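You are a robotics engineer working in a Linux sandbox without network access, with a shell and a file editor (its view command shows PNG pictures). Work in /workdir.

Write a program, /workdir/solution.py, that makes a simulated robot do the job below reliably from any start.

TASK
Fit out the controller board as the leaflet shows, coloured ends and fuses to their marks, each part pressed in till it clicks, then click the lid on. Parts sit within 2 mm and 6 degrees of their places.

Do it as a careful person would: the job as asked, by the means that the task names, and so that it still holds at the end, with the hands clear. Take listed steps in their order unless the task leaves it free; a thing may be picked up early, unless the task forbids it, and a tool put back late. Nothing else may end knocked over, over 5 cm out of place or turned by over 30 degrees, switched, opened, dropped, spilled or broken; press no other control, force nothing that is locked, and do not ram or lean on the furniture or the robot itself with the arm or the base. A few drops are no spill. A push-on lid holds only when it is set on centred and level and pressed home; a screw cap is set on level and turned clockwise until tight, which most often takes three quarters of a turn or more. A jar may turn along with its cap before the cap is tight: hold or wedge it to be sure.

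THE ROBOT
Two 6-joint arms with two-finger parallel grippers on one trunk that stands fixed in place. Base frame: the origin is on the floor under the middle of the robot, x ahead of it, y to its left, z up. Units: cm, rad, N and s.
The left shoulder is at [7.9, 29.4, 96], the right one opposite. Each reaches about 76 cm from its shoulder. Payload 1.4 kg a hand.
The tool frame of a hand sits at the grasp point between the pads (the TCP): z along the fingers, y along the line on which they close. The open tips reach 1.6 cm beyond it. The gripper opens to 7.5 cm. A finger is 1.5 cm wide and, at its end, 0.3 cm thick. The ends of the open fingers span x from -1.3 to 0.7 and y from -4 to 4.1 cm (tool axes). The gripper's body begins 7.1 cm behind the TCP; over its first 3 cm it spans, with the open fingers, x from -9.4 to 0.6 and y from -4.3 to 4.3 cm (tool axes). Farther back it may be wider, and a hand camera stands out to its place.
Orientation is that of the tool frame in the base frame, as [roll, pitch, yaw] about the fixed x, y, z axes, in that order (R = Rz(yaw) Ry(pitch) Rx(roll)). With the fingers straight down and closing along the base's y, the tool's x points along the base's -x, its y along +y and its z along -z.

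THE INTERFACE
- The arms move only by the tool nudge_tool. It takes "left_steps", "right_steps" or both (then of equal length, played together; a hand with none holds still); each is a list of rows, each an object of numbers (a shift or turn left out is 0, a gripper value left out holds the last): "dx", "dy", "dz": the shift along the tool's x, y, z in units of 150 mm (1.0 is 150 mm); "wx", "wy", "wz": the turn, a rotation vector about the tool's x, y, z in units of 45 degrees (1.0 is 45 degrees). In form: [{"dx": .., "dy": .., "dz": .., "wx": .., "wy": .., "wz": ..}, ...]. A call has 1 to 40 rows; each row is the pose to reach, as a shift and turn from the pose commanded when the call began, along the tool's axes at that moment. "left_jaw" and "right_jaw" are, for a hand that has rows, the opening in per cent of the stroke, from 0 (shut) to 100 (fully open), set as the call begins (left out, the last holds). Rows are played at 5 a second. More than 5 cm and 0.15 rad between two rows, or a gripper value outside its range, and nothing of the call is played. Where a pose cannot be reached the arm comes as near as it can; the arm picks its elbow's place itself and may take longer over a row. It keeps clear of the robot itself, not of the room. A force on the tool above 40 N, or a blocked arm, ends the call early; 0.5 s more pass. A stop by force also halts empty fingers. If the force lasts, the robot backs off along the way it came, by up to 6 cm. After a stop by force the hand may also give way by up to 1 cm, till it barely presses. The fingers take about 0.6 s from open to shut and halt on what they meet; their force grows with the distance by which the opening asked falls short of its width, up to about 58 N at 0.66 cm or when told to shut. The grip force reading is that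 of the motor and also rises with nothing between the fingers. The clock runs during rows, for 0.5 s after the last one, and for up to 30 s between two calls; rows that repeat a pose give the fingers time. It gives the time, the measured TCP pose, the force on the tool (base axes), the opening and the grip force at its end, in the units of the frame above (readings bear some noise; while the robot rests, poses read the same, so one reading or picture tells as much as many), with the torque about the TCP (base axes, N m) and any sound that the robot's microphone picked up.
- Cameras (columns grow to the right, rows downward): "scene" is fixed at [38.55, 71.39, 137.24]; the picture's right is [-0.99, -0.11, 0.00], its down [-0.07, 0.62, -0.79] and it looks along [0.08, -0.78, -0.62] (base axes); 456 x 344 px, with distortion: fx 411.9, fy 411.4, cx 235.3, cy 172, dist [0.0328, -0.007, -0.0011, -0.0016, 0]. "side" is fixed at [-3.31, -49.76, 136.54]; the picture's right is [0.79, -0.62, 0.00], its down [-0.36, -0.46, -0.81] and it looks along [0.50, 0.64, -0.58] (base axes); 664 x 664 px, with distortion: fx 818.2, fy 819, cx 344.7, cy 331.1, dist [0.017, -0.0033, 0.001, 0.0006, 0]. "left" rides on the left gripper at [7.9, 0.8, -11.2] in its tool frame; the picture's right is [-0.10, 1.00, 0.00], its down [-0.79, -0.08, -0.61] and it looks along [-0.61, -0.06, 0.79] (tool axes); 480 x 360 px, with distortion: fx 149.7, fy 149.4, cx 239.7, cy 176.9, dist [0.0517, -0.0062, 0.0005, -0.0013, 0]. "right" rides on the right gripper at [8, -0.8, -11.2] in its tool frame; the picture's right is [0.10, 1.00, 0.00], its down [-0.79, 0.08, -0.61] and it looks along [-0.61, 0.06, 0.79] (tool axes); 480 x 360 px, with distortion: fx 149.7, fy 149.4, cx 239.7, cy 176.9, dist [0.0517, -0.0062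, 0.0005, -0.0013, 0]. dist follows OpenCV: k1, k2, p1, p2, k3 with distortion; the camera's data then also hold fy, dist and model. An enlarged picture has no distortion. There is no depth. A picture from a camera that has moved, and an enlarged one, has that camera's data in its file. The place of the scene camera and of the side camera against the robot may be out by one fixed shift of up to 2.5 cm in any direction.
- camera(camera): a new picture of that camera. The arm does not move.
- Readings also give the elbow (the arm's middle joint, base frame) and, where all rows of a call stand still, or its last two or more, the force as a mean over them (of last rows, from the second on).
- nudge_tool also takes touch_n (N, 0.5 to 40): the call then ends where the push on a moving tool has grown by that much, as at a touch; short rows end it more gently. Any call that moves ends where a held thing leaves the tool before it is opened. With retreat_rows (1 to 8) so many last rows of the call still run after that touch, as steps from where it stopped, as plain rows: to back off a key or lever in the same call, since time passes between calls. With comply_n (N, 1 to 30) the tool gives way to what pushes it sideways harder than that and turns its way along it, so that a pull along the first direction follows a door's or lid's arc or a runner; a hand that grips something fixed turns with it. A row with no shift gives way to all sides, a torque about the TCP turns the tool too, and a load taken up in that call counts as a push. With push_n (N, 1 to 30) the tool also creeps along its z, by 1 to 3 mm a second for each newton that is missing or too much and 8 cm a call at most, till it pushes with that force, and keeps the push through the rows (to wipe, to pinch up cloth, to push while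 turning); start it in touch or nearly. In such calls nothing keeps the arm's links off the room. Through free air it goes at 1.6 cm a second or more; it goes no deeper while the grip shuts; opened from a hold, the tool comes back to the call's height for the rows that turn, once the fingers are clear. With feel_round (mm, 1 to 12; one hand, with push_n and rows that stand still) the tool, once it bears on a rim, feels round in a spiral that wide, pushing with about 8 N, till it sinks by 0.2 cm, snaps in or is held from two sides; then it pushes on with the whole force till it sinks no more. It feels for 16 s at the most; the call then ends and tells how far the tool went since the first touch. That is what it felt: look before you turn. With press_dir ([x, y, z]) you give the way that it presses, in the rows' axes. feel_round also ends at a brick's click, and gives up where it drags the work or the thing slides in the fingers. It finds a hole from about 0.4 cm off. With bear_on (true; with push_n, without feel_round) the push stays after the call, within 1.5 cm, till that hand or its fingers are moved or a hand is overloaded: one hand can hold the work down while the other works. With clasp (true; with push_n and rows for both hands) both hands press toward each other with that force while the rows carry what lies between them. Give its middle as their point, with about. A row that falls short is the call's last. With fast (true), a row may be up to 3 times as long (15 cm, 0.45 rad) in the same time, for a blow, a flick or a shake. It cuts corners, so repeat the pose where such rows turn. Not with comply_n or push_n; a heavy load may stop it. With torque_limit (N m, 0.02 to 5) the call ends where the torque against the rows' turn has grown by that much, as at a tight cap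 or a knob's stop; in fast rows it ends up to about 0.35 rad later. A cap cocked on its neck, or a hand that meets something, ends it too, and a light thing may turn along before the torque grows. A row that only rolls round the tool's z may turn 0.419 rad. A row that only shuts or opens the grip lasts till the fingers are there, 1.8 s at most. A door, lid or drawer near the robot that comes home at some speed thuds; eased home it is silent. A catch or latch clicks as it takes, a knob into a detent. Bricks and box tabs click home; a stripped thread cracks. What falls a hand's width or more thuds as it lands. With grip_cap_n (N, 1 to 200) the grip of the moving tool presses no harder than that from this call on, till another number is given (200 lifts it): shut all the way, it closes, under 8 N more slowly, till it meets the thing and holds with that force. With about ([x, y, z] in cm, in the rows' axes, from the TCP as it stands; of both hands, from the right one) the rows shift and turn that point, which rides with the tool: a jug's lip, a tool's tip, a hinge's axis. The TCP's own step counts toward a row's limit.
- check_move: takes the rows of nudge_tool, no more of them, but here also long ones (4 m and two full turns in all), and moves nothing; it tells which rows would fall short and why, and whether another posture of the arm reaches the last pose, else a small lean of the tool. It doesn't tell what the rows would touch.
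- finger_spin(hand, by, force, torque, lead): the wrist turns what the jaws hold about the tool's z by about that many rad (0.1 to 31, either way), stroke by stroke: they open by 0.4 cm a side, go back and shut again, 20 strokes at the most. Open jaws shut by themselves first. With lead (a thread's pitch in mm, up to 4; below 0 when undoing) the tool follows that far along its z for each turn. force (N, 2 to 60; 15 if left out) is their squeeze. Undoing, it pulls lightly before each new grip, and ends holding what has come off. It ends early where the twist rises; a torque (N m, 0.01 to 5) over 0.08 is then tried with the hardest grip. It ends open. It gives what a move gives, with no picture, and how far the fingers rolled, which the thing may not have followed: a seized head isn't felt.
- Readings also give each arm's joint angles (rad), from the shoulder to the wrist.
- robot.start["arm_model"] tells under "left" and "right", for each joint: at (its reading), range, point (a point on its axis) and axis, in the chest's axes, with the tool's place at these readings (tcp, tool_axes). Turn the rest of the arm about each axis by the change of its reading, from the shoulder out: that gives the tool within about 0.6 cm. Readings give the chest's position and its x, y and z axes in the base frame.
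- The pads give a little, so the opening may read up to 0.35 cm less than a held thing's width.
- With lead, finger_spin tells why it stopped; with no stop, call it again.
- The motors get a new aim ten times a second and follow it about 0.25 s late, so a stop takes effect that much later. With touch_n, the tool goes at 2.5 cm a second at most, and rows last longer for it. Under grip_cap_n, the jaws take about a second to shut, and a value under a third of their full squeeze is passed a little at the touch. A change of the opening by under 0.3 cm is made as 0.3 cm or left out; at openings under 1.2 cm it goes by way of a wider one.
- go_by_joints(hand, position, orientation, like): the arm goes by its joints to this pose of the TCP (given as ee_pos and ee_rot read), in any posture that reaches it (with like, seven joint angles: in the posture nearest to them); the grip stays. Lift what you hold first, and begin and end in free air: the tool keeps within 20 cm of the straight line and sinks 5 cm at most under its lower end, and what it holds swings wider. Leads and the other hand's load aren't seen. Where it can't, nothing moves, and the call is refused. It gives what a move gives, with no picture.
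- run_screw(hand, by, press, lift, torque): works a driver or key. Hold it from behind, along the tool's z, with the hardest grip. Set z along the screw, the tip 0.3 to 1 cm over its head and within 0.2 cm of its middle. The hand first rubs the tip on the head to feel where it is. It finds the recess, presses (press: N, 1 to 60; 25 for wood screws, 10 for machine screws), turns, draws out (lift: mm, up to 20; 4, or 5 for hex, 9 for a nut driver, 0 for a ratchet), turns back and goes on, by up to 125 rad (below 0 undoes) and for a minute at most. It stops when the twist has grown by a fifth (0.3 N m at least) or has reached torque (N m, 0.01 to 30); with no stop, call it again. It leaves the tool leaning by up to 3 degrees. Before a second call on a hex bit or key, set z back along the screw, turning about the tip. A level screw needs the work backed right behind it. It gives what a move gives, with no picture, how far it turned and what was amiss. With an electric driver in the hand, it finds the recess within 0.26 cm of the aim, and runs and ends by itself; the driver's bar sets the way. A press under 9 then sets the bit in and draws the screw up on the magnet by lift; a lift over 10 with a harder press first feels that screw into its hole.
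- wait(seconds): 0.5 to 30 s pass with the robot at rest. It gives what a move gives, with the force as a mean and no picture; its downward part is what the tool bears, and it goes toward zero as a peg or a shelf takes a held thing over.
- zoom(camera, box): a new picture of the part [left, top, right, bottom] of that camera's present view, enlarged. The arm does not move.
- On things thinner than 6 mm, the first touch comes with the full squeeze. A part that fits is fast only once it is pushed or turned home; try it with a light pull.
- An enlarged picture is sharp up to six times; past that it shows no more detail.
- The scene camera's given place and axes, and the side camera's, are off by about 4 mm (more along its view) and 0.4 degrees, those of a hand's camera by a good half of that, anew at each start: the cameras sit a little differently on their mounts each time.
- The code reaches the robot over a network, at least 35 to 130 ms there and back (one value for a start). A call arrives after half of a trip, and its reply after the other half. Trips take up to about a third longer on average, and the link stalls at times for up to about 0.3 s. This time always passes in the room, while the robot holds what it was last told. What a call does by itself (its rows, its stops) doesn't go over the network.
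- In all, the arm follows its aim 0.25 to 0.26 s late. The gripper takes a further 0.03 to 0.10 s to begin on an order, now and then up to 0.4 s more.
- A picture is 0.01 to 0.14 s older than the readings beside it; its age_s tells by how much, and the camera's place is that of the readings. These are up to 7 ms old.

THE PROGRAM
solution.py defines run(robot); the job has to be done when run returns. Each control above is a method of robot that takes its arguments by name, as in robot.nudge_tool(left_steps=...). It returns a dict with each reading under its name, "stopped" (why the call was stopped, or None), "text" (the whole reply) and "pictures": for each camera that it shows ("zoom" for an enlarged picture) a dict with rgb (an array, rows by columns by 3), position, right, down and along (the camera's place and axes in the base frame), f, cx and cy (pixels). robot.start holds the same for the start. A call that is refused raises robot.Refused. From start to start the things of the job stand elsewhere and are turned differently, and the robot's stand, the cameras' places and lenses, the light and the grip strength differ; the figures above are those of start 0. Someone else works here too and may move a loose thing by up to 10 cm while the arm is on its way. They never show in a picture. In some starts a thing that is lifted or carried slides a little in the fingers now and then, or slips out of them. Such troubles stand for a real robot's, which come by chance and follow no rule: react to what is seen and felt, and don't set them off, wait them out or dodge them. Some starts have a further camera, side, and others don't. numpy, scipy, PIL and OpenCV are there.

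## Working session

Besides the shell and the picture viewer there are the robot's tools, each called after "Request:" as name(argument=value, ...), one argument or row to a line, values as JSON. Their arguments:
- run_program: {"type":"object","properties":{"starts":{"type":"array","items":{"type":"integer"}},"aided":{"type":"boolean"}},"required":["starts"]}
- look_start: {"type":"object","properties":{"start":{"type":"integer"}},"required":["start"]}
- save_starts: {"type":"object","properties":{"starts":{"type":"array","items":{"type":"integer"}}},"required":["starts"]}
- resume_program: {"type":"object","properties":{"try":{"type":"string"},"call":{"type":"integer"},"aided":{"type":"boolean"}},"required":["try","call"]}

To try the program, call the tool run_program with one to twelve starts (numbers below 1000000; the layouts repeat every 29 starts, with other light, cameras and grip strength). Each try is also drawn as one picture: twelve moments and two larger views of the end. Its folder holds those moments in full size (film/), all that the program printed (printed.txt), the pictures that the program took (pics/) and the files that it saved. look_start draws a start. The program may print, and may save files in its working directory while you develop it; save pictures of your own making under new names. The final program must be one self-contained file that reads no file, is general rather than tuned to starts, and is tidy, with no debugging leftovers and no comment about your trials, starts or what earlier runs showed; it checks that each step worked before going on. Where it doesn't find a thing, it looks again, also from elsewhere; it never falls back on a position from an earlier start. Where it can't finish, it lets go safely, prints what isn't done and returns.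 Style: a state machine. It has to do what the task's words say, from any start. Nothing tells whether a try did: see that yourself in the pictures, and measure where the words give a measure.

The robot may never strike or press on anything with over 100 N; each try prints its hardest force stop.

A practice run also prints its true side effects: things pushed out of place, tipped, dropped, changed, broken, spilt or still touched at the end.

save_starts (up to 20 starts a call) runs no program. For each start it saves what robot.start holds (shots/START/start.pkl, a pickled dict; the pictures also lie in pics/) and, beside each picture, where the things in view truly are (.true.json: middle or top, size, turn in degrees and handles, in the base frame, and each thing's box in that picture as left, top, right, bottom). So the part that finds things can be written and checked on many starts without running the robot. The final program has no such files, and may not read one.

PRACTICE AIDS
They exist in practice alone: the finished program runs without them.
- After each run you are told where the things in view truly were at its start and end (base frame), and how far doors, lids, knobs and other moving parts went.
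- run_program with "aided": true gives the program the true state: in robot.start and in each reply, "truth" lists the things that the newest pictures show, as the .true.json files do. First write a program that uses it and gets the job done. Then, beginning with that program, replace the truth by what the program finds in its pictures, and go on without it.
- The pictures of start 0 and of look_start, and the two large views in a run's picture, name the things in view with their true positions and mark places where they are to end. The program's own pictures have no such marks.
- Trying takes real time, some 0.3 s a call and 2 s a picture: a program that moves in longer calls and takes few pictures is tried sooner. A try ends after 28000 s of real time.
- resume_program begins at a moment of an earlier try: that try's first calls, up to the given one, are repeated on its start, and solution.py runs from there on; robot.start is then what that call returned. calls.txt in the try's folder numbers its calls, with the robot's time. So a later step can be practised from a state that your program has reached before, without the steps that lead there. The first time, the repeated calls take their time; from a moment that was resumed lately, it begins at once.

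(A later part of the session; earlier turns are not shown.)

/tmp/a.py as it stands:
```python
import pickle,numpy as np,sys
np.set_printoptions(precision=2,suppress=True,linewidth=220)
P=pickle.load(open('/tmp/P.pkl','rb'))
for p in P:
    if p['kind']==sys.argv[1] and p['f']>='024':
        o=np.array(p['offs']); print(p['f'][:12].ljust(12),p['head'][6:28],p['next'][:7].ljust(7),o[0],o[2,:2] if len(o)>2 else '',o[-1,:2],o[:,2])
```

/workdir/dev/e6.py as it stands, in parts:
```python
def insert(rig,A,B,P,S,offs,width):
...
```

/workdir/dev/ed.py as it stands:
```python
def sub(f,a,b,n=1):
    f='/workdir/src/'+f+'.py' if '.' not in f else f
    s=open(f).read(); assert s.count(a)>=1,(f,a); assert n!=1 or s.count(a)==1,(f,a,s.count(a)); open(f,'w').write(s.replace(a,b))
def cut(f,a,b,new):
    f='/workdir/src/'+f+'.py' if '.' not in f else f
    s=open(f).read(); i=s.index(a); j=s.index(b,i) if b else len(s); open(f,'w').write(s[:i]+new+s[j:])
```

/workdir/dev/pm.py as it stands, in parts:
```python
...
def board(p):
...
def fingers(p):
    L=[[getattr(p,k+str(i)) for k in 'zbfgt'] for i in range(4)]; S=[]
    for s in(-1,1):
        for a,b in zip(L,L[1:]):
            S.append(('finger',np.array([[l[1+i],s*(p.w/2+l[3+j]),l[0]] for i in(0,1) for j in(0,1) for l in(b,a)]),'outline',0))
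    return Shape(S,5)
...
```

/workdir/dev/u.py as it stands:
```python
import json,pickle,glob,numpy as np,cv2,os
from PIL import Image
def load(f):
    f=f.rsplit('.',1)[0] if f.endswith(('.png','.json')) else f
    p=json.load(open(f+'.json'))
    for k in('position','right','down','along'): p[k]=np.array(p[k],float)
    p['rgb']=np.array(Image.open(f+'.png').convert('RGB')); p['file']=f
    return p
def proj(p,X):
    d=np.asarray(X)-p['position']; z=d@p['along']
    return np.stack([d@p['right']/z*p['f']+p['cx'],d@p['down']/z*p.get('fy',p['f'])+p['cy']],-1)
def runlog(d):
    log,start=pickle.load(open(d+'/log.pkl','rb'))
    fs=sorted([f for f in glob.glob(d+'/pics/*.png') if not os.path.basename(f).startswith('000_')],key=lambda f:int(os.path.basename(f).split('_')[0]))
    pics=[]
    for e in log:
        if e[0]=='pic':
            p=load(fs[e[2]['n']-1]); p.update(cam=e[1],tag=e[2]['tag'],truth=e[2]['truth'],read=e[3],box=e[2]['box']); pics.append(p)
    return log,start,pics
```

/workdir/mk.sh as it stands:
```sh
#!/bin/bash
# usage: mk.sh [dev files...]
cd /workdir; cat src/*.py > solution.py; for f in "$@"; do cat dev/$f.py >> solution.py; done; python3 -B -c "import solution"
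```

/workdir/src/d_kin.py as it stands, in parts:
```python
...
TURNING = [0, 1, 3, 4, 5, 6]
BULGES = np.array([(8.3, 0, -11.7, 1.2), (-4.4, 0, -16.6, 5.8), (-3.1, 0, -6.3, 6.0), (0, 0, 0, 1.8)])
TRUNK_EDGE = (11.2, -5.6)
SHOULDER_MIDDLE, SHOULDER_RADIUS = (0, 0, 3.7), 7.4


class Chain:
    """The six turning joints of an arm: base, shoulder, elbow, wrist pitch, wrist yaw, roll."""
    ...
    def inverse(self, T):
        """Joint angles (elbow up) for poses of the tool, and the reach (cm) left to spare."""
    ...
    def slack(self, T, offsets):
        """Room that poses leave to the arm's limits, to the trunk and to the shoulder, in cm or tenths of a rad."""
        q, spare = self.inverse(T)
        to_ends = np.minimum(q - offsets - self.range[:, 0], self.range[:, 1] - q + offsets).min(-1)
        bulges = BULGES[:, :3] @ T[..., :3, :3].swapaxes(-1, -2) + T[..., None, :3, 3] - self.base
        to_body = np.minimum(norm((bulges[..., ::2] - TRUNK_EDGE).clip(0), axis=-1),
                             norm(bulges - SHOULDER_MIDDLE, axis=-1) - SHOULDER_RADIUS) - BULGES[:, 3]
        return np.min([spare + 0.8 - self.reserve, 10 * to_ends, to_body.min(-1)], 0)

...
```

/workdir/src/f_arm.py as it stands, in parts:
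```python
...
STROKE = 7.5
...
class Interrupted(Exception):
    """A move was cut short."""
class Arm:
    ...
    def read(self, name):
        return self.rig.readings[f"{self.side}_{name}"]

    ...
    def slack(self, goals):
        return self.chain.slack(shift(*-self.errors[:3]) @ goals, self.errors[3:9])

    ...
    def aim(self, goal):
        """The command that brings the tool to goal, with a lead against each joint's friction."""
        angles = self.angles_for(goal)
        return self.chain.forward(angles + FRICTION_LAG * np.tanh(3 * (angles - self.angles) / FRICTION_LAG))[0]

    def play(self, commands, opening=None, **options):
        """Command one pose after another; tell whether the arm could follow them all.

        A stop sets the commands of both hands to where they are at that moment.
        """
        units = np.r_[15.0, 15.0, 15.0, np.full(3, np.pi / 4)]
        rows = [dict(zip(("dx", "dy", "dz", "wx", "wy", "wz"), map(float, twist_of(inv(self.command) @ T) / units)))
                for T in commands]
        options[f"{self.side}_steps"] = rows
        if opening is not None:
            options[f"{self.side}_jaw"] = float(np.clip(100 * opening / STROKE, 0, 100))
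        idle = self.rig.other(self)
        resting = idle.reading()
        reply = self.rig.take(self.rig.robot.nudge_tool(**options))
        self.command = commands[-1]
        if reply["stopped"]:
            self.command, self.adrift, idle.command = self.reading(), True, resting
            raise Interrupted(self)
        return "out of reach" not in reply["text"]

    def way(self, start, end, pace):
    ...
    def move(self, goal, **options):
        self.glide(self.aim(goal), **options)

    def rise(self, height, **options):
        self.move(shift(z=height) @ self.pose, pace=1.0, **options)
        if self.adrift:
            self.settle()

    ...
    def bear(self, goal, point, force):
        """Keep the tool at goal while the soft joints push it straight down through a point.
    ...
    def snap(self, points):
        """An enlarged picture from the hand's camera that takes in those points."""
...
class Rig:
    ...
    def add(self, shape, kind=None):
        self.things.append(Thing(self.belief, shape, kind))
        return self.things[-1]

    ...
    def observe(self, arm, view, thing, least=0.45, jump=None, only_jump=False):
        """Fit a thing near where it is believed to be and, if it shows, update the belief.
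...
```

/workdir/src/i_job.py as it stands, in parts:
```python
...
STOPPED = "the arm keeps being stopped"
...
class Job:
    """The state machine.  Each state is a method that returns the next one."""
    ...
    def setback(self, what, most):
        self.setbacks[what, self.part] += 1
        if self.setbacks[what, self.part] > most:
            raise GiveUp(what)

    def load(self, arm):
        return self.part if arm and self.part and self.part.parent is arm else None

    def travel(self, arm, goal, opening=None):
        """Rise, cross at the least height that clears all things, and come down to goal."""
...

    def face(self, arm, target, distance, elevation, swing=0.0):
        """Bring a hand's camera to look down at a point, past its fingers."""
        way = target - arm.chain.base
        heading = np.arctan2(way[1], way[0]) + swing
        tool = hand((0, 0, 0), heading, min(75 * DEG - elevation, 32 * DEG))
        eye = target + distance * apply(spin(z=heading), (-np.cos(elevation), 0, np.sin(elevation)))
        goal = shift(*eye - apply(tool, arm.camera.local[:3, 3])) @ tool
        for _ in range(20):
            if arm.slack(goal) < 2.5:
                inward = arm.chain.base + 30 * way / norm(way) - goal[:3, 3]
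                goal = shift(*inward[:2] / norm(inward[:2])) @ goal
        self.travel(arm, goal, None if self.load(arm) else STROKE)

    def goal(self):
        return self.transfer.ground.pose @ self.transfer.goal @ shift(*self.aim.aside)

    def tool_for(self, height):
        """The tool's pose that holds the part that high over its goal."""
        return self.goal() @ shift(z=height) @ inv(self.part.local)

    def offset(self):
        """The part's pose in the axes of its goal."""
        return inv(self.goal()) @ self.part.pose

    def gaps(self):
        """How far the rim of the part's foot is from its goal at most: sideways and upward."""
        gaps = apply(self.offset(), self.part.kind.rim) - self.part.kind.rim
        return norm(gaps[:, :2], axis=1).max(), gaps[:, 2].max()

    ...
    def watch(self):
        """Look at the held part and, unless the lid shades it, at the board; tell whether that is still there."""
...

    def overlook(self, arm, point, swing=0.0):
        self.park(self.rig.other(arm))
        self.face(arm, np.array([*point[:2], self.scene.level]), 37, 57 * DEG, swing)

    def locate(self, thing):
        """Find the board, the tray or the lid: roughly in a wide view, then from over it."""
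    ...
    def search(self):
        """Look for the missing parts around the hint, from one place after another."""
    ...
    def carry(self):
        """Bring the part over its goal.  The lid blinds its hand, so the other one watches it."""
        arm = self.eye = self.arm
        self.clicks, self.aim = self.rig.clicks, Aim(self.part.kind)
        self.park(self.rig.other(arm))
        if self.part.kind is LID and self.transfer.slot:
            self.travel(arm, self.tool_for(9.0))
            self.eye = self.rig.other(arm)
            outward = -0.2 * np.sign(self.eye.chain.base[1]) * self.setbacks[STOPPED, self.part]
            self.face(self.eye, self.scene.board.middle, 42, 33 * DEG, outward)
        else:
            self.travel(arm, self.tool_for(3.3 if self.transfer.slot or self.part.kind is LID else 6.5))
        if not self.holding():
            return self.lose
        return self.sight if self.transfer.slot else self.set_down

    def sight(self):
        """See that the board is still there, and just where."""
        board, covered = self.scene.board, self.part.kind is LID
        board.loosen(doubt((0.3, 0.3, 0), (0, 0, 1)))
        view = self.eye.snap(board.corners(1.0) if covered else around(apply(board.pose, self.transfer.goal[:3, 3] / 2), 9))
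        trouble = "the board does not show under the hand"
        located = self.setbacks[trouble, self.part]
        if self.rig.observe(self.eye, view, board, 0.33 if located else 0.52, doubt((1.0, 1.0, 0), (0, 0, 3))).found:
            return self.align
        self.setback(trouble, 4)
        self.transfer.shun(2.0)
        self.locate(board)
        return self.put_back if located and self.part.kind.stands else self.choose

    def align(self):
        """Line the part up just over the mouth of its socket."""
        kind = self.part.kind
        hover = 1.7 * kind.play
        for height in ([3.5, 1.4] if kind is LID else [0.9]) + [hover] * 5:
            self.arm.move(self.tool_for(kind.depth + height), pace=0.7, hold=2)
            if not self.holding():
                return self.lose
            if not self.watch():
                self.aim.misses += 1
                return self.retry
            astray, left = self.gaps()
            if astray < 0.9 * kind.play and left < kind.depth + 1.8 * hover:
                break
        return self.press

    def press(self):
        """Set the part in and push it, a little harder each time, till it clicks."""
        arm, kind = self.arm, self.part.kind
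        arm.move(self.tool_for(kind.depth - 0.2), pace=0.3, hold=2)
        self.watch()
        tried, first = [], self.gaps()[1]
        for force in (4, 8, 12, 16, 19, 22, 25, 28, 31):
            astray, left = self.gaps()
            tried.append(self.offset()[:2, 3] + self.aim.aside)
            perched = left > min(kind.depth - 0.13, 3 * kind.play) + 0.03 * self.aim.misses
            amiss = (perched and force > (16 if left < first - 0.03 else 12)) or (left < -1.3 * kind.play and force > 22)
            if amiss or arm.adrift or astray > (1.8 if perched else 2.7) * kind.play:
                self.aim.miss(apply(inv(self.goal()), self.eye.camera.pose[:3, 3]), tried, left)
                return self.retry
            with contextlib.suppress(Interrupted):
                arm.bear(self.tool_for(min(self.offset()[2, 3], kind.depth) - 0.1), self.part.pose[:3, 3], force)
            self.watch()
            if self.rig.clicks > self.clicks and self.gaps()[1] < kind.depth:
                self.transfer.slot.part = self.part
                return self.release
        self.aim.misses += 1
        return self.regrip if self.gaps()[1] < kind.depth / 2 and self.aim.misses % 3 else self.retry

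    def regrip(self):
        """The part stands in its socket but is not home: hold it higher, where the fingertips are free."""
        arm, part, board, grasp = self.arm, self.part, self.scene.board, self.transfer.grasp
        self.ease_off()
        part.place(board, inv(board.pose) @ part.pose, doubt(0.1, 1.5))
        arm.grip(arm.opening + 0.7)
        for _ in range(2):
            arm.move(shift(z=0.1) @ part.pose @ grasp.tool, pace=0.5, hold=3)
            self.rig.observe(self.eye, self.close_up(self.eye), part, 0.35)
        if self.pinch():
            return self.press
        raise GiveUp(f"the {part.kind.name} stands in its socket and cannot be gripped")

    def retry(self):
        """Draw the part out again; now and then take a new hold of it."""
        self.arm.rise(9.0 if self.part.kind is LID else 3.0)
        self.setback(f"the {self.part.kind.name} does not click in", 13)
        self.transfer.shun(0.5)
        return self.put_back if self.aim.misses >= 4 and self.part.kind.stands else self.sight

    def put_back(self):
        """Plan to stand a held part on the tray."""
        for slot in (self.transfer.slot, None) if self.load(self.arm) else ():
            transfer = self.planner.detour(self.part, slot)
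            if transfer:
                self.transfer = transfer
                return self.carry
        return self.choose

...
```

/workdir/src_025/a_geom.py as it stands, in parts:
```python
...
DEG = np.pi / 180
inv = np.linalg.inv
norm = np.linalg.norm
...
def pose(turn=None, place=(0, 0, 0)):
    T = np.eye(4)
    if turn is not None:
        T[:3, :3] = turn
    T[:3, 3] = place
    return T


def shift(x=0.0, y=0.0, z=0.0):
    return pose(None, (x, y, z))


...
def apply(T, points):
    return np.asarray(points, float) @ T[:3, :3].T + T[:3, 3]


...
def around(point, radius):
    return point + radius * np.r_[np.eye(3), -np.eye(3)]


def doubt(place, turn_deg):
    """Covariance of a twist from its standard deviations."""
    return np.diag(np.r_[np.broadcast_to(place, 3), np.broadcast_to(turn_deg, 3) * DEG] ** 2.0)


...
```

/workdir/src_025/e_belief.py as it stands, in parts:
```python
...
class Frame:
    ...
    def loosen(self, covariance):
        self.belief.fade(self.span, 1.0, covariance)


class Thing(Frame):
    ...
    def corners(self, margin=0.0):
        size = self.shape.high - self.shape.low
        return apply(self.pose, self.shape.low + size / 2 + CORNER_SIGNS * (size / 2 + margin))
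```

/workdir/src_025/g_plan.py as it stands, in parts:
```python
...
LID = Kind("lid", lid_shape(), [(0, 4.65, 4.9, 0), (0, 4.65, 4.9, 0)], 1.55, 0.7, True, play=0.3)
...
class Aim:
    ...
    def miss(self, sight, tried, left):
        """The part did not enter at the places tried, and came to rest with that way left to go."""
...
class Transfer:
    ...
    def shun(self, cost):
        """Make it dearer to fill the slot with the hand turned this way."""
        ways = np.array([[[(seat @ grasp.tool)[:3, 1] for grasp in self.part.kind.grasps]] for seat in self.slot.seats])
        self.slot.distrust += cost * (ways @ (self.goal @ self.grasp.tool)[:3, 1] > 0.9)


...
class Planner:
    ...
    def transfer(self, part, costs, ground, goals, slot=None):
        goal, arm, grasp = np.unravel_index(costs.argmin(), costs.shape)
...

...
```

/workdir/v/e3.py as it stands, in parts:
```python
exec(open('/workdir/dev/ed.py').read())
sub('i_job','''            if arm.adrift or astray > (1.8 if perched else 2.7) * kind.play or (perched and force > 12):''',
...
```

```bash
cd /workdir && cat > /tmp/e.py <<'E'
exec(open('/workdir/dev/ed.py').read())
sub('d_kin','''BULGES = np.array([(8.3, 0, -11.7, 1.2), (-4.4, 0, -16.6, 5.8), (-3.1, 0, -6.3, 6.0), (0, 0, 0, 1.8)])
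TRUNK_EDGE = (11.2, -5.6)
SHOULDER_MIDDLE, SHOULDER_RADIUS = (0, 0, 3.7), 7.4
''','''BULGES = np.array([(8.3, 0, -11.7), (-4.4, 0, -24.0), (-4.4, 0, -16.6), (-3.1, 0, -6.3), (0, 0, 0)])
BULGE_RADII = np.array([1.2, 5.5, 5.8, 6.0, 1.8])
TRUNK_EDGE = (11.2, -5.6)
SHOULDER_MIDDLE, SHOULDER_RADIUS = (0, 0, 3.7), 7.4


def between_hands(A, B):
    """The room between two hands whose tools have these poses."""
    return (norm(apply(A, BULGES)[:, None] - apply(B, BULGES), axis=-1) - BULGE_RADII[:, None] - BULGE_RADII).min()
''')
sub('d_kin','bulges = BULGES[:, :3] @','bulges = BULGES @')
sub('d_kin','- SHOULDER_RADIUS) - BULGES[:, 3]','- SHOULDER_RADIUS) - BULGE_RADII')
sub('i_job','''    def face(self, arm, target, distance, elevation, swing=0.0):
        """Bring a hand's camera to look down at a point, past its fingers."""
''','''    def stance(self, arm, target, distance, elevation, swing):
        """The tool's pose in which a hand's camera looks down at a point, past its fingers."""
''')
sub('i_job','''                goal = shift(*inward[:2] / norm(inward[:2])) @ goal
        self.travel(arm, goal, None if self.load(arm) else STROKE)
''','''                goal = shift(*inward[:2] / norm(inward[:2])) @ goal
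        return goal

    def face(self, arm, target, distance, elevation, swing=0.0):
        self.travel(arm, self.stance(arm, target, distance, elevation, swing), None if self.load(arm) else STROKE)

    def stand_by(self):
        """Let the free hand face the board, from as far to the side as it takes to keep off the working one."""
        eye, ample = self.eye, 7.0 + 2 * self.setbacks[STOPPED, self.part]
        stances = [self.stance(eye, self.scene.board.middle, 42, 33 * DEG, -swing * np.sign(eye.chain.base[1]))
                   for swing in np.linspace(0, 0.9, 10)]
        rooms = [min(ample, *(between_hands(T, self.tool_for(height)) for height in (-2, 3, 9))) for T in stances]
        self.travel(eye, stances[np.argmax(rooms)], STROKE)
''')
sub('i_job','''            outward = -0.2 * np.sign(self.eye.chain.base[1]) * self.setbacks[STOPPED, self.part]
            self.face(self.eye, self.scene.board.middle, 42, 33 * DEG, outward)''','''            self.stand_by()''')
E
python3 /tmp/e.py; ./mk.sh trace; cat > v/t77.py <<'E'
import sys,glob,re; sys.path.insert(0,'/workdir/dev')
from lib import *
np.set_printoptions(precision=1,suppress=True,linewidth=200)
def rd(r,s): return pose(Rotation.from_euler('xyz',r[s+'_ee_rot']).as_matrix(),r[s+'_ee_pos'])
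seen=set()
for d in sorted(sum([glob.glob(f'runs/{a}_*') for a in sys.argv[1:]],[]),key=lambda d:int(d.split('start')[1])%29):
    t=open(d+'/trace.txt').read()
    m=list(re.finditer(r'== lid (\w+) head (\S+) lean (\S+).* to slot \[([^\]]*)\]',t))
    if not m: continue
    m=m[-1]; pm=re.search(r'press #(\d+)',t[m.end():])
    if not pm: continue
    key=(int(d.split('start')[1])%29,m[1],int(m[2])%180)
    if key in seen: continue
    seen.add(key)
    start,calls=pickle.load(open(d+'/rec.pkl','rb'))
    r=calls[int(pm[1])][2]; H=rd(r,m[1]); s='left' if m[1]=='right' else 'right'
    ch=Chain(start,s); arm=NS(chain=ch,slack=lambda T:ch.slack(T,np.zeros(6)))
    mid=np.array([*map(float,m[4].split()),75.])
    st=[Job.stance(None,arm,mid,42,33*DEG,-w*np.sign(ch.base[1])) for w in np.linspace(0,.9,10)]
    rooms=np.array([min(between_hands(T,shift(z=h-.6)@H) for h in(-2,3,9)) for T in st]); k=np.argmax(np.minimum(rooms,7))
    cam=apply(st[k],(7.9,0,-11.2))-mid
    print(key,m[3],rooms,'pick',k,'slack %.1f dist %.1f elev %.0f'%(arm.slack(st[k]),norm(cam),np.arcsin(cam[2]/norm(cam))/DEG),'minslack %.1f'%min(arm.slack(T) for T in st),ch.inverse(st[k])[0])
E
python3 v/t77.py 020 024 025 027
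```

```text
Traceback (most recent call last):
  File "/workdir/v/t77.py", line 19, in <module>
    st=[Job.stance(None,arm,mid,42,33*DEG,-w*np.sign(ch.base[1])) for w in np.linspace(0,.9,10)]
        ~~~~~~~~~~^^^^^^^^^^^^^^^^^^^^^^^^^^^^^^^^^^^^^^^^^^^^^^^
  File "solution.py", line 1407, in stance
    goal = shift(*eye - apply(tool, arm.camera.local[:3, 3])) @ tool
                                    ^^^^^^^^^^
AttributeError: 'types.SimpleNamespace' object has no attribute 'camera'
```

```bash
cd /workdir && sed -i 's/arm=NS(chain=ch,/arm=NS(camera=NS(local=shift(7.9,0,-11.2)),chain=ch,/' v/t77.py && python3 v/t77.py 020 024 025 027
```

```text
(0, 'left', 0) 25 [ 7.7  8.2  8.8  9.4 10.  11.  12.1 13.2 13.9 14.4] pick 0 slack 7.8 dist 42.0 elev 33 minslack 2.6 [ 0.8  0.6  1.4  0.6  1.6 -0. ]
(1, 'left', 90) 25 [11.5 11.5 11.6 11.6 11.6 11.7 11.7 11.7 11.7 11.7] pick 0 slack 10.4 dist 42.0 elev 33 minslack 2.8 [ 0.9  0.2  1.9  0.5  1.6 -0. ]
(2, 'left', 0) 15 [ 9.5  9.8  9.9 10.  10.2 10.2 10.2 10.2 10.5 10.6] pick 0 slack 10.1 dist 42.0 elev 33 minslack 2.6 [0.9 0.3 1.8 0.5 1.6 0. ]
(3, 'right', 90) 35 [ 2.4  3.   6.7  7.5  8.3  9.2 10.  10.9 11.5 12. ] pick 3 slack 5.9 dist 42.0 elev 33 minslack 2.7 [ 0.  -0.4  2.4  0.7  1.2 -0.7]
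(4, 'left', 0) 25 [11.6 11.7 11.8 11.8 11.8 11.9 11.9 11.9 12.  11.9] pick 0 slack 10.4 dist 42.0 elev 33 minslack 2.9 [0.8 0.2 1.9 0.5 1.6 0. ]
(5, 'left', 0) 35 [ 6.5  7.8  8.8  9.6 10.4 10.7 11.  11.3 11.6 11.7] pick 1 slack 10.0 dist 42.0 elev 33 minslack 2.6 [ 0.6  0.3  1.8  0.5  1.5 -0.1]
(6, 'left', 90) 25 [ 9.1  9.4  9.7 10.1 10.4 10.7 10.8 11.  11.1 10.9] pick 0 slack 10.4 dist 42.0 elev 33 minslack 2.8 [0.9 0.1 2.  0.5 1.6 0. ]
(7, 'left', 90) 20 [ 9.7  9.9 10.1 10.4 10.7 10.8 10.9 10.9 11.2 11.6] pick 0 slack 10.1 dist 42.0 elev 33 minslack 2.7 [ 0.9  0.3  1.8  0.5  1.6 -0. ]
(8, 'left', 0) 30 [11.1 11.2 11.2 11.3 11.3 11.3 11.4 11.4 11.7 12.1] pick 0 slack 10.1 dist 42.0 elev 33 minslack 2.6 [ 0.8  0.3  1.8  0.5  1.6 -0. ]
(9, 'right', 90) 30 [-2.6 -2.5 -1.4  0.7  9.7 12.7 12.8 12.9 11.9 10. ] pick 4 slack 2.6 dist 39.5 elev 35 minslack 2.6 [-0.4 -0.6  2.5  1.1  1.1 -1.1]
(10, 'left', 90) 15 [9.  9.  8.9 8.9 8.9 8.9 9.  9.1 9.4 9.7] pick 0 slack 10.1 dist 42.0 elev 33 minslack 2.6 [0.8 0.3 1.8 0.5 1.6 0. ]
(11, 'left', 0) 35 [ 4.3  5.3  6.2  7.3  8.3  9.   9.7 10.3 10.6 10.4] pick 3 slack 9.5 dist 42.0 elev 33 minslack 2.8 [ 0.5  0.2  1.9  0.6  1.3 -0.5]
(12, 'right', 0) 35 [ 3.3  3.4  4.7 11.7 11.9 12.  12.2 12.3 12.5 12.6] pick 3 slack 3.2 dist 42.0 elev 33 minslack 2.6 [-0.2 -0.6  2.5  0.9  1.1 -0.8]
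(13, 'left', 0) 15 [ 9.9  9.9  9.9 10.  10.  10.1 10.2 10.2 10.4 10.6] pick 0 slack 10.2 dist 42.0 elev 33 minslack 2.6 [0.9 0.2 1.8 0.5 1.6 0. ]
(14, 'left', 90) 20 [10.4 10.7 11.1 11.3 11.4 11.4 11.3 11.2 11.2 11.3] pick 0 slack 10.3 dist 42.0 elev 33 minslack 2.8 [ 0.9  0.2  1.9  0.5  1.6 -0. ]
(15, 'left', 0) 25 [11.5 11.6 11.6 11.7 11.7 11.8 11.8 11.8 11.9 12. ] pick 0 slack 10.3 dist 42.0 elev 33 minslack 2.5 [0.8 0.2 1.9 0.5 1.6 0. ]
(15, 'left', 90) 25 [ 8.2  8.8  9.4 10.  10.5 10.8 11.1 11.1 11.1 11.2] pick 0 slack 10.3 dist 42.0 elev 33 minslack 2.6 [ 0.8  0.2  1.9  0.5  1.6 -0. ]
(16, 'left', 90) 30 [11.  11.2 11.3 11.4 11.6 11.7 11.8 12.  12.2 12.4] pick 0 slack 10.2 dist 42.0 elev 33 minslack 3.0 [0.8 0.2 1.8 0.5 1.6 0. ]
(17, 'left', 90) 25 [11.  11.  11.1 11.1 11.2 11.2 11.3 11.6 12.2 12.9] pick 0 slack 9.9 dist 42.0 elev 33 minslack 2.6 [ 0.9  0.3  1.7  0.6  1.6 -0. ]
(18, 'left', 90) 20 [ 9.5  9.6  9.7  9.9 10.1 10.1 10.1 10.7 11.4 11.8] pick 0 slack 9.8 dist 42.0 elev 33 minslack 2.9 [0.9 0.4 1.7 0.6 1.6 0. ]
(19, 'left', 90) 25 [4.5 3.9 3.5 3.3 3.5 4.  4.6 5.4 5.7 5.9] pick 9 slack 3.4 dist 43.0 elev 32 minslack 2.6 [ 0.5  0.8  1.   1.2  1.  -1.2]
(20, 'left', 90) 25 [10.5 10.5 10.5 10.6 10.6 10.7 10.8 11.8 12.5 13. ] pick 0 slack 9.6 dist 42.0 elev 33 minslack 2.8 [ 0.8  0.4  1.6  0.6  1.6 -0. ]
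(21, 'left', 90) 15 [ 9.9  9.8  9.8  9.8  9.8  9.8  9.9 10.9 11.6 12. ] pick 0 slack 9.7 dist 42.0 elev 33 minslack 3.2 [0.9 0.4 1.6 0.6 1.6 0. ]
(22, 'left', 0) 25 [ 7.9  8.4  9.   9.7 10.2 10.5 10.9 11.  11.3 11.5] pick 0 slack 10.2 dist 42.0 elev 33 minslack 2.9 [ 0.8  0.2  1.8  0.5  1.6 -0. ]
(23, 'left', 90) 25 [ 7.7  8.3  8.9  9.5 10.2 10.7 11.1 11.4 11.7 11.7] pick 0 slack 10.2 dist 42.0 elev 33 minslack 2.5 [ 0.9  0.2  1.8  0.5  1.6 -0. ]
(24, 'left', 90) 20 [ 8.6  9.1  9.6 10.2 10.5 10.8 11.  11.3 11.8 12.2] pick 0 slack 9.9 dist 42.0 elev 33 minslack 3.0 [0.9 0.3 1.7 0.5 1.6 0. ]
(25, 'right', 0) 40 [ 3.   4.3  5.6  6.9  8.   8.8  9.7 10.3 10.5 10.8] pick 4 slack 8.8 dist 42.0 elev 33 minslack 3.8 [-0.  -0.1  2.1  0.7  1.2 -0.7]
(25, 'left', 0) 35 [2.  2.7 3.6 4.5 5.6 6.6 7.7 8.8 9.3 9.2] pick 6 slack 6.5 dist 42.0 elev 33 minslack 3.0 [ 0.4  0.5  1.4  0.9  1.1 -0.9]
(26, 'right', 0) 25 [ 1.9  3.1  4.6 11.1 11.6 11.9 12.2 12.3 12.3 12.3] pick 3 slack 3.5 dist 42.0 elev 33 minslack 2.7 [-0.1 -0.6  2.5  0.9  1.2 -0.8]
(27, 'left', 90) 25 [ 7.4  8.   8.7  9.4  9.8 10.2 10.5 10.6 10.7 10.7] pick 0 slack 10.3 dist 42.0 elev 33 minslack 3.0 [0.8 0.2 1.9 0.5 1.6 0. ]
(28, 'left', 90) 30 [12.8 12.9 12.9 12.9 12.9 12.9 12.9 13.2 13.8 14.2] pick 0 slack 9.9 dist 42.0 elev 33 minslack 2.7 [ 0.9  0.3  1.7  0.5  1.6 -0. ]
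```

```bash
cd /workdir && cat > /tmp/e.py <<'E'
exec(open('/workdir/dev/ed.py').read())
cut('i_job','    def stand_by(self):','    def goal(self):','''    def stand_by(self):
        """Let the free hand face the board, from as far back or aside as it takes to keep off the working one."""
        eye, ample, options = self.eye, 7.0 + 2 * self.setbacks[STOPPED, self.part], []
        for distance, swing in itertools.product((42, 46), np.linspace(0, 0.8, 9)):
            T = self.stance(eye, self.scene.board.middle, distance, 33 * DEG, -swing * np.sign(eye.chain.base[1]))
            room = min(ample, *(between_hands(T, self.tool_for(height)) for height in (-2, 3, 9)))
            options.append((room - 3 * swing - 0.3 * distance, T))
        self.travel(eye, max(options, key=lambda option: option[0])[1], STROKE)

''')
sub('f_arm','''        return "out of reach" not in reply["text"]
''','''        followed = "out of reach" not in reply["text"]
        self.adrift |= not followed
        return followed
''')
cut('i_job','    def press(self):','    def regrip(self):','''    def press(self):
        """Set the part in and push it, a little harder each time, till it clicks."""
        arm, kind = self.arm, self.part.kind
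        arm.move(self.tool_for(kind.depth - 0.2), pace=0.3, hold=2)
        self.watch()
        tried, lefts = [], []
        for force in (4, 8, 12, 16, 19, 22, 25, 28, 31):
            astray, left = self.gaps()
            tried.append(self.offset()[:2, 3] + self.aim.aside)
            lefts.append(left)
            perched = left > min(kind.depth - 0.13, 3 * kind.play) + 0.03 * self.aim.misses
            amiss = perched and force > 12 and force > (22 if left < lefts[1] - 0.04 else 16 if left < lefts[0] - 0.03 else 12)
            if amiss or (left < -1.3 * kind.play and force > 22) or astray > (1.8 if perched else 2.7) * kind.play:
                self.aim.miss(apply(inv(self.goal()), self.eye.camera.pose[:3, 3]), tried, left)
                return self.retry
            with contextlib.suppress(Interrupted):
                arm.bear(self.tool_for(min(self.offset()[2, 3], kind.depth) - 0.1), self.part.pose[:3, 3], force)
            self.watch()
            if self.rig.clicks > self.clicks and self.gaps()[1] < kind.depth:
                self.transfer.slot.part = self.part
                return self.release
            if arm.adrift:
                raise Interrupted(arm)
        self.aim.misses += 1
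        astray, left = self.gaps()
        in_socket = astray < 1.5 * kind.play and -1.2 * kind.play < left < kind.depth / 2
        return self.regrip if in_socket and self.aim.misses % 3 else self.retry

''')
E
python3 /tmp/e.py; ./mk.sh trace; python3 /tmp/a.py relay | grep -E "144|155"; awk '/== relay/{f=1} /== radio|== lid/{f=0} f' runs/027_start155/trace.txt | cut -c1-170;  awk '/== motor/{n++} /A\?/{print} 1' runs/027_start154/trace.txt | grep -n -B12 -A28 "MISS" | cut -c1-230 | head -60
```

```text
025_start144 left head -90 lean 10  release [-0.07 -0.05  0.38] [-0.07 -0.08] [-0.07 -0.18] [ 0.38  0.28  0.24  0.22  0.19  0.05 -0.03 -0.28]
027_start155 left head -90 lean 10  release [-0.02  0.1   0.6 ] [-0.02  0.1 ] [-0.12 -0.2 ] [ 0.6   0.52  0.49  0.27  0.18  0.12 -0.03 -0.29]
== relay right head -90 lean 20 cost 2.6 at [53.1 -6.6 74.4] to tray [41.9 -6.8]
  approach #464
    p212 relay 0.88/129 tool[-0.12 -0.19  4.11|-0.4 -0.1 -0.4] F[-1. -0.  2.] w3.08
  straddle #467
    p213 relay 0.83/151 tool[-0.19  0.07  1.80| 0.2  0.3 -0.4] F[-1. -1.  2.] w3.08
    p214 relay 0.69/127 tool[-0.10  0.00  0.48| 0.3  0.2 -0.1] F[-2. -1.  2.] w3.08
    p215 relay 0.70/98 tool[ 0.08  0.11 -0.03| 0.0  0.0  0.3] F[1. 0. 2.] w3.08
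  take #473
    p216 relay 0.65/84 held[ 0.00  0.03  0.07| 0.4  0.1 -0.1] F[ 2.  1. -4.] w1.72
  carry #476
  set_down #477
    p218 relay 0.65/85 off[ 0.06  0.15  1.51| 0.0 -0.0 -0.2] held[ 0.00  0.03  0.07| 0.4  0.1 -0.1] F[ 0. -0.  2.] w1.72
  release #484
  inspect #486
    p219 relay 0.87/118 tool[ 0.07 -0.09  3.07|-0.3  0.0  0.1] F[ 1.  0. -3.] w2.62
  choose #487
== relay left head -90 lean 10 cost 0.0 at [41.8 -6.9 74.5] to slot [52.1 16.2]
  approach #487
    p220 relay 0.96/125 tool[ 0.45 -0.24  3.84|-0.4  0.0  0.5] F[-6.  7.  0.] w3.18
  straddle #490
    p221 relay 0.85/120 tool[ 0.05  0.08  1.24| 0.3 -0.4 -0.1] F[-1.  1.  0.] w3.18
    p222 relay 0.81/112 tool[ 0.02  0.02  0.23|-0.1 -0.1 -0.1] F[ 2. -2.  1.] w3.18
    p223 relay 0.83/114 tool[-0.00  0.00 -0.02|-0.1  0.0 -0.1] F[-0. -0.  2.] w3.18
  take #496
    p224 relay 0.68/65 held[-0.05  0.10  0.02|-0.4  1.2  0.0] F[ 2. -2. -2.] w1.72
  carry #499
  sight #500
    p225 board 0.80/652
  align #501
    p226 board 0.61/95 relay 0.87/83 off[ 0.05 -0.04  1.66|-0.3 -0.3 -0.0] held[-0.05  0.10  0.02|-0.4  1.2  0.0] F[-0.  0.  3.] w1.72
    p227 board 0.64/96 relay 0.90/86 off[-0.05  0.08  1.02|-0.2 -0.2  0.0] held[-0.05  0.10  0.02|-0.4  1.2  0.0] F[-1. -0.  2.] w1.72
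    p228 board 0.62/90 relay 0.90/86 off[-0.06  0.11  0.85|-0.0  0.1 -0.1] held[-0.05  0.10  0.02|-0.4  1.2  0.0] F[-6.  2.  1.] w1.72
  press #507
    p229 board 0.61/86 relay 0.91/87 off[-0.02  0.10  0.60|-0.1 -0.0  0.0] held[-0.05  0.10  0.02|-0.4  1.2  0.0] F[-3.  2.  5.] w1.72
    p230 board 0.60/84 relay 0.91/87 off[-0.02  0.11  0.52| 0.1 -0.1 -0.1] held[-0.05  0.10  0.02|-0.4  1.2  0.0] F[ 5. -1.  6.] w1.72
    p231 board 0.59/81 relay 0.91/87 off[-0.02  0.10  0.49| 0.0 -0.2 -0.1] held[-0.05  0.10  0.02|-0.4  1.2  0.0] F[-3.  1.  5.] w1.72
    p232 board 0.51/68 relay 0.91/89 off[-0.09 -0.07  0.27|-0.3  0.1 -0.6] held[-0.05  0.10  0.02|-0.4  1.2  0.0] F[-6.  2.  9.] w1.72
    p233 board 0.54/73 relay 0.91/89 off[-0.11 -0.14  0.18|-0.7 -0.1 -0.5] held[-0.05  0.10  0.02|-0.4  1.2  0.0] F[ 3. -1. 15.] w1.72
    p234 board 0.54/74 relay 0.91/89 off[-0.11 -0.17  0.12|-0.8  0.1 -0.3] held[-0.05  0.10  0.02|-0.4  1.2  0.0] F[ 1. -1. 17.] w1.72
    p235 board 0.53/70 relay 0.82/82 off[-0.11 -0.19 -0.03|-0.6  0.1 -0.4] held[-0.05  0.10  0.02|-0.5  1.2  0.0] F[ 1. -1. 20.] w1.72
    ! 522 heard: snap
    p236 board 0.53/72 relay 0.88/65 off[-0.12 -0.20 -0.29|-0.8 -0.0 -0.3] held[-0.05  0.10  0.02|-0.5  1.2  0.0] F[ 1. -1. 22.] w1.72
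  release #523
  inspect #526
    p237 board 0.66/99 relay 0.96/106 off[-0.01  0.08  0.05|-0.5 -0.7  0.4] F[ 1. -1. -3.] w2.64
  choose #527
31-  approach #44
32-    p30 motor 0.74/155 tool[ 0.58  0.67  3.79| 0.6 -0.5 -0.3] F[-7.  5.  0.] w2.24
33-  straddle #46
34-    p31 motor 0.70/215 tool[ 0.05  0.02  1.84| 0.1 -0.1  0.3] F[ 0. -0.  2.] w2.24
35-    p32 motor 0.74/211 tool[-0.05  0.00  0.42|-0.0  0.2  0.0] F[-5.  3.  2.] w2.24
36-    p33 motor 0.75/211 tool[-0.05 -0.04 -0.02|-0.1  0.0  0.2] F[-1. -0.  2.] w2.24
37-  take #52
38-    p34 motor 0.61/128 held[ 0.02  0.02  0.09| 0.1 -0.6 -0.4] F[ 0.  0. -3.] w1.00
39-  carry #55
40-  sight #56
41-    p35 board 0.83/522
42-  align #57
43:    p36 board 0.75/276 motor 0.57/115 off[ 0.02  0.04  1.46| 0.2 -0.2 -0.3] held[ 0.02  0.02  0.09| 0.2 -0.7 -0.4] F[-0. -0.  2.] w1.00 motor 0.62/137 MISS off[ 0.02  0.04  1.46| 0.2 -0.2 -0.3] held[ 0.02  0.02  0.09| 0.2 -0.7 
44-    p37 board 0.78/292 motor 0.68/144 off[ 0.12 -0.16  0.73|-0.3 -0.2  0.2] held[ 0.02  0.02  0.09| 0.2 -0.6 -0.4] F[-2.  1.  2.] w1.00
45-    p38 board 0.74/266 motor 0.64/127 off[-0.16  0.00  0.83| 0.0  0.2  0.2] held[ 0.02  0.02  0.09| 0.2 -0.6 -0.4] F[-3.  1.  0.] w1.00
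46-    p39 board 0.78/287 motor 0.70/147 off[ 0.16 -0.18  0.65|-0.3 -0.3  0.2] held[ 0.02  0.02  0.09| 0.2 -0.6 -0.4] F[ 3. -1. -2.] w1.00
47-    p40 board 0.77/282 motor 0.63/123 off[-0.02 -0.03  0.78|-0.0 -0.0  0.1] held[ 0.02  0.02  0.09| 0.2 -0.6 -0.4] F[ 2. -0. -1.] w1.00
48-  press #67
49-    p41 board 0.80/295 motor 0.64/128 off[ 0.05 -0.01  0.31|-0.1 -0.2  0.0] held[ 0.02  0.02  0.09| 0.2 -0.6 -0.4] F[-5.  2.  1.] w1.00
50-    p42 board 0.78/295 motor 0.61/120 off[ 0.03 -0.01  0.09|-0.1 -0.2 -0.0] held[ 0.02  0.02  0.09| 0.2 -0.6 -0.4] F[-5.  2.  1.] w1.00
51-    p43 board 0.79/298 motor 0.62/123 off[ 0.04  0.01  0.06|-0.1 -0.2 -0.1] held[ 0.02  0.02  0.09| 0.2 -0.6 -0.4] F[ 1. -0.  8.] w1.00
52:    p44 board 0.77/302 motor 0.59/116 off[ 0.03  0.02  0.05|-0.1 -0.2 -0.0] held[ 0.02  0.02  0.09| 0.2 -0.6 -0.4] F[ 2. -1. 13.] w1.00 motor 0.59/107 MISS off[ 0.03  0.02  0.05|-0.1 -0.2 -0.0] held[ 0.02  0.02  0.09| 0.2 -0.6 
53-    ! 76 heard: snap
54-    p45 board 0.76/301 motor 0.62/114 off[ 0.02  0.03 -0.05| 0.1  0.1 -0.0] held[ 0.02  0.02  0.09| 0.2 -0.6 -0.4] F[-0.  0. 14.] w1.00
55-  release #77
56-  inspect #80
57-    p46 board 0.78/388 motor 0.68/136 off[ 0.02 -0.04  0.13| 2.7 -0.4 -0.0] F[ 0. -0. -3.] w1.88
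58-  choose #81
59-== motor driver left head 90 lean 25 cost 0.4 at [51.8  2.  74.2] to slot [39.2 13.7]
60-  approach #81
61-    p47 motor 0.75/172 tool[ 0.02  0.48  3.99| 0.3  0.2 -0.1] F[-8.  6.  0.] w2.28
62-  straddle #83
63-    p48 motor 0.72/197 tool[-0.03 -0.01  1.66|-0.1 -0.1  0.1] F[-2.  2.  2.] w2.28
64-    p49 motor 0.66/183 tool[-0.12 -0.08  0.33| 0.0  0.1  0.0] F[-0.  0.  1.] w2.28
65-    p50 motor 0.67/197 tool[ 0.06  0.15  0.01| 0.1 -0.0 -0.0] F[-6.  5.  1.] w2.28
66-  take #89
67-    p51 motor 0.79/195 held[ 0.01 -0.17 -0.01|-0.2 -0.3  0.2] F[ 1. -0. -3.] w1.00
68-  carry #92
69-  sight #93
70-    p52 board 0.90/560
71-  align #94
72-    p53 board 0.62/198 motor 0.62/149 off[-0.00 -0.13  1.40| 0.0 -0.1  0.1] held[ 0.01 -0.17 -0.01|-0.2 -0.3  0.2] F[-0. -0.  2.] w0.96
73:    p54 board 0.72/259 motor 0.56/130 off[ 0.09 -0.13  0.70|-0.1 -0.3  0.2] held[ 0.01 -0.17 -0.01|-0.2 -0.3  0.2] F[ 1. -0.  1.] w0.96 motor 0.57/124 MISS off[ 0.09 -0.13  0.70|-0.1 -0.3  0.2] held[ 0.01 -0.17 -0.01|-0.2 -0.3 
74:    p55 board 0.66/227 motor 0.60/143 off[-0.13 -0.01  0.84| 0.1 -0.1  0.1] held[ 0.01 -0.17 -0.01|-0.2 -0.3  0.2] F[-2.  1. -1.] w0.96 motor 0.59/129 MISS off[-0.13 -0.01  0.84| 0.1 -0.1  0.1] held[ 0.01 -0.17 -0.01|-0.2 -0.3 
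75-  press #100
76:    p56 board 0.74/254 motor 0.57/123 off[ 0.03  0.04  0.37| 0.2  0.1 -0.0] held[ 0.01 -0.17 -0.01|-0.2 -0.3  0.2] F[0. 1. 2.] w0.96 motor 0.62/136 MISS off[ 0.03  0.04  0.37| 0.2  0.1 -0.0] held[ 0.01 -0.17 -0.01|-0.2 -0.3  0.
77:    p57 board 0.73/259 motor 0.52/109 off[ 0.04 -0.03  0.14|-0.1 -0.1 -0.1] held[ 0.01 -0.17 -0.01|-0.2 -0.3  0.2] F[ 3. -1.  0.] w0.96 motor 0.50/101 MISS off[ 0.04 -0.03  0.14|-0.1 -0.1 -0.1] held[ 0.01 -0.17 -0.01|-0.2 -0.3 
78:    p58 board 0.75/270 motor 0.49/101 off[ 0.04 -0.01  0.06|-0.1 -0.2 -0.1] held[ 0.01 -0.17 -0.01|-0.2 -0.3  0.2] F[-2.  1.  7.] w0.96 motor 0.57/116 MISS off[ 0.04 -0.01  0.06|-0.1 -0.2 -0.1] held[ 0.01 -0.17 -0.01|-0.2 -0.3 
79:    p59 board 0.76/268 motor 0.49/101 off[ 0.03  0.01  0.05| 0.0 -0.1 -0.1] held[ 0.01 -0.17 -0.01|-0.2 -0.3  0.2] F[-1.  0. 12.] w0.96 motor 0.51/121 MISS off[ 0.03  0.01  0.05| 0.0 -0.1 -0.1] held[ 0.01 -0.17 -0.01|-0.2 -0.3 
80-    ! 109 heard: snap
81:    p60 board 0.75/282 motor 0.50/108 off[ 0.01  0.02 -0.05| 0.1 -0.0 -0.1] held[ 0.01 -0.17 -0.01|-0.2 -0.3  0.2] F[ 2. -0. 15.] w0.96 motor 0.51/99 MISS off[ 0.01  0.02 -0.05| 0.1 -0.0 -0.1] held[ 0.01 -0.17 -0.01|-0.2 -0.3  
82-  release #110
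83-  inspect #113
84-    p61 board 0.79/377 motor 0.59/136 off[ 0.05 -0.02 -0.04|-0.9 -1.3 -0.7] F[ 2. -1. -3.] w1.88
85-  choose #114
86-== motor driver left head 90 lean 25 cost 0.4 at [47.4 -3.4 74.3] to slot [36.1 13.4]
87-  approach #114
88-    p62 motor 0.71/152 tool[ 0.00  0.31  3.92| 0.1  0.2 -0.3] F[-7.  7.  0.] w2.28
89-  straddle #116
90-    p63 motor 0.69/188 tool[-0.07  0.00  1.64|-0.1  0.1  0.3] F[0. 0. 2.] w2.28
```

```bash
cd /workdir && cat > /tmp/e.py <<'E'
exec(open('/workdir/dev/ed.py').read())
cut('i_job','    def sight(self):','    def align(self):','''    def sight(self):
        """See that the board is still there, and just where."""
        trouble = "the board does not show under the hand"
        located = self.setbacks[trouble, self.part]
        if self.board_shows(0.33 if located else 0.52):
            return self.align
        self.setback(trouble, 4)
        self.transfer.shun(2.0)
        self.locate(self.scene.board)
        return self.put_back if located and self.part.kind.stands else self.choose

''')
sub('i_job','''    def overlook(self, arm''','''    def board_shows(self, least):
        """Measure the board in a wider view; tell whether at least that share of its edges is seen."""
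        board = self.scene.board
        board.loosen(doubt((0.3, 0.3, 0), (0, 0, 1)))
        near_goal = around(apply(board.pose, self.transfer.goal[:3, 3] / 2), 9)
        view = self.eye.snap(board.corners(1.0) if self.part.kind is LID else near_goal)
        return self.rig.observe(self.eye, view, board, least, doubt((1.0, 1.0, 0), (0, 0, 3))).found

    def overlook(self, arm''')
cut('i_job','    def retry(self):','    def put_back(self):','''    def retry(self):
        """Draw the part out again, unless the board comes along; now and then take a new hold of it."""
        arm, kind, low = self.arm, self.part.kind, self.arm.pose
        arm.rise(9.0 if kind is LID else 3.0)
        if kind is not LID and not self.board_shows(0.4):
            arm.move(shift(z=0.2) @ low, pace=0.5, hold=3)
            if self.board_shows(0.52):
                print(f"Stopped: the {kind.name} is jammed in the board.")
                return self.finish
            arm.rise(3.0)
        self.setback(f"the {kind.name} does not click in", 13)
        self.transfer.shun(0.5)
        return self.put_back if self.aim.misses >= 4 and kind.stands else self.sight

''')
E
python3 /tmp/e.py; ./mk.sh trace; cat src/a_geom.py src/e_belief.py
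```

```text
"""Fit out the controller board: drivers, fuses, terminal blocks, relay, radio, then the lid.

Lengths are in cm and angles in rad.  A pose is a 4 x 4 matrix; a twist is a shift
followed by a rotation vector.
"""
import collections
import contextlib
import itertools

import cv2
import numpy as np
from scipy.spatial.transform import Rotation

DEG = np.pi / 180
inv = np.linalg.inv
norm = np.linalg.norm


# ----------------------------------------------------------------------------- geometry

def rotation(vector):
    return cv2.Rodrigues(np.array(vector, float))[0]


def rotation_vector(matrix):
    return Rotation.from_matrix(matrix[:3, :3]).as_rotvec()


def pose(turn=None, place=(0, 0, 0)):
    T = np.eye(4)
    if turn is not None:
        T[:3, :3] = turn
    T[:3, 3] = place
    return T


def shift(x=0.0, y=0.0, z=0.0):
    return pose(None, (x, y, z))


def spin(x=0.0, y=0.0, z=0.0):
    return pose(rotation((x, y, z)))


def twisted(twist):
    return pose(rotation(twist[3:]), twist[:3])


def twist_of(T):
    return np.r_[T[:3, 3], rotation_vector(T)]


def adjoint(T):
    """Takes a twist in the axes of pose T to the axes that T is given in."""
    A = np.zeros((6, 6))
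    A[:3, :3] = A[3:, 3:] = T[:3, :3]
    A[:3, 3:] = np.cross(T[:3, 3], T[:3, :3].T).T
    return A


def apply(T, points):
    return np.asarray(points, float) @ T[:3, :3].T + T[:3, 3]


def yaw_of(T):
    return np.arctan2(T[1, 0] - T[0, 1], T[0, 0] + T[1, 1])


def tilt_of(T):
    return np.arccos(np.clip(T[2, 2], -1, 1))


def wrap(angle):
    return (angle + np.pi) % (2 * np.pi) - np.pi


def flat_pose(x, y, z, yaw):
    return pose(rotation((0, 0, yaw)), (x, y, z))


def between(A, B, part):
    """The pose that part of the straight way from A to B."""
    turn = rotation(part * rotation_vector(B[:3, :3] @ A[:3, :3].T))
    return pose(turn @ A[:3, :3], A[:3, 3] + part * (B[:3, 3] - A[:3, 3]))


def around(point, radius):
    return point + radius * np.r_[np.eye(3), -np.eye(3)]


def doubt(place, turn_deg):
    """Covariance of a twist from its standard deviations."""
    return np.diag(np.r_[np.broadcast_to(place, 3), np.broadcast_to(turn_deg, 3) * DEG] ** 2.0)


def weights(place, turn_deg):
    return inv(doubt(place, turn_deg))


# ----------------------------------------------------------------------------- belief

class Belief:
    """One Kalman filter over the arms' calibration and the poses of all things."""

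    def __init__(self):
        self.covariance = np.zeros((0, 0))
        self.blocks = []

    def add(self, covariance, correct):
        """A new block of unknowns; correct is called with each change of their estimate."""
        span = slice(len(self.covariance), len(self.covariance) + len(covariance))
        self.covariance = np.pad(self.covariance, (0, len(covariance)))
        self.covariance[span, span] = covariance
        self.blocks.append((span, correct))
        return span

    def fade(self, span, keep, added):
        """Keep only that share of what is known of each unknown, and add new doubt."""
        keep = np.broadcast_to(keep, len(added))
        self.covariance[span] *= keep[:, None]
        self.covariance[:, span] *= keep
        self.covariance[span, span] += added

    def rates(self, span, rates=np.eye(6)):
        full = np.zeros((len(rates), len(self.covariance)))
        full[:, span] = rates
        return full

    def spread(self, rates):
        return rates @ self.covariance @ rates.T

    def update(self, predict, information, pull):
        """Take in a measured pose, given as its information matrix and that times its surprise.

        predict gives that pose as it is believed to be, and its rates.
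        """
        guess, done = predict()[0], np.zeros(len(self.covariance))
        for _ in range(3):
            T, rates = predict()
            cross = self.covariance @ rates.T
            gain = cross @ inv(np.eye(6) + information @ rates @ cross)
            step = gain @ (pull + information @ (rates @ done - twist_of(inv(guess) @ T))) - done
            done += step
            for span, correct in self.blocks:
                correct(step[span])
        self.covariance -= gain @ information @ cross.T
        self.covariance = (self.covariance + self.covariance.T) / 2


def evidence(spread, information, pull):
    """The log likelihood of a measurement, up to a constant, of a pose that has that spread."""
    blend = np.eye(len(pull)) + information @ spread
    return 0.5 * (pull @ spread @ np.linalg.solve(blend, pull) - np.linalg.slogdet(blend)[1])


class Frame:
    """An uncertain pose, in the room or relative to a parent such as a hand."""

    def __init__(self, belief, local, covariance, parent=None):
        self.belief, self.local, self.parent = belief, local, parent
        self.span = belief.add(covariance, self.correct)

    def correct(self, step):
        self.local = self.local @ twisted(step)

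    @property
    def pose(self):
        return self.local if self.parent is None else self.parent.pose @ self.local

    def rates(self):
        """The twist of this frame per unknown of the belief."""
        own = self.belief.rates(self.span)
        return own if self.parent is None else own + adjoint(inv(self.local)) @ self.parent.rates()

    def seen_from(self, other):
        T = inv(other.pose) @ self.pose
        return T, self.rates() - adjoint(inv(T)) @ other.rates()

    def place(self, parent, local, covariance):
        self.parent, self.local = parent, local
        self.belief.fade(self.span, 0.0, covariance)

    def loosen(self, covariance):
        self.belief.fade(self.span, 1.0, covariance)


class Thing(Frame):
    """A frame with a shape.  It has no parent while its whereabouts are unknown."""

    def __init__(self, belief, shape, kind=None):
        super().__init__(belief, np.eye(4), doubt(1, 1))
        self.shape, self.kind = shape, kind

    @property
    def middle(self):
        return apply(self.pose, (self.shape.low + self.shape.high) / 2)

    def corners(self, margin=0.0):
        size = self.shape.high - self.shape.low
        return apply(self.pose, self.shape.low + size / 2 + CORNER_SIGNS * (size / 2 + margin))
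```

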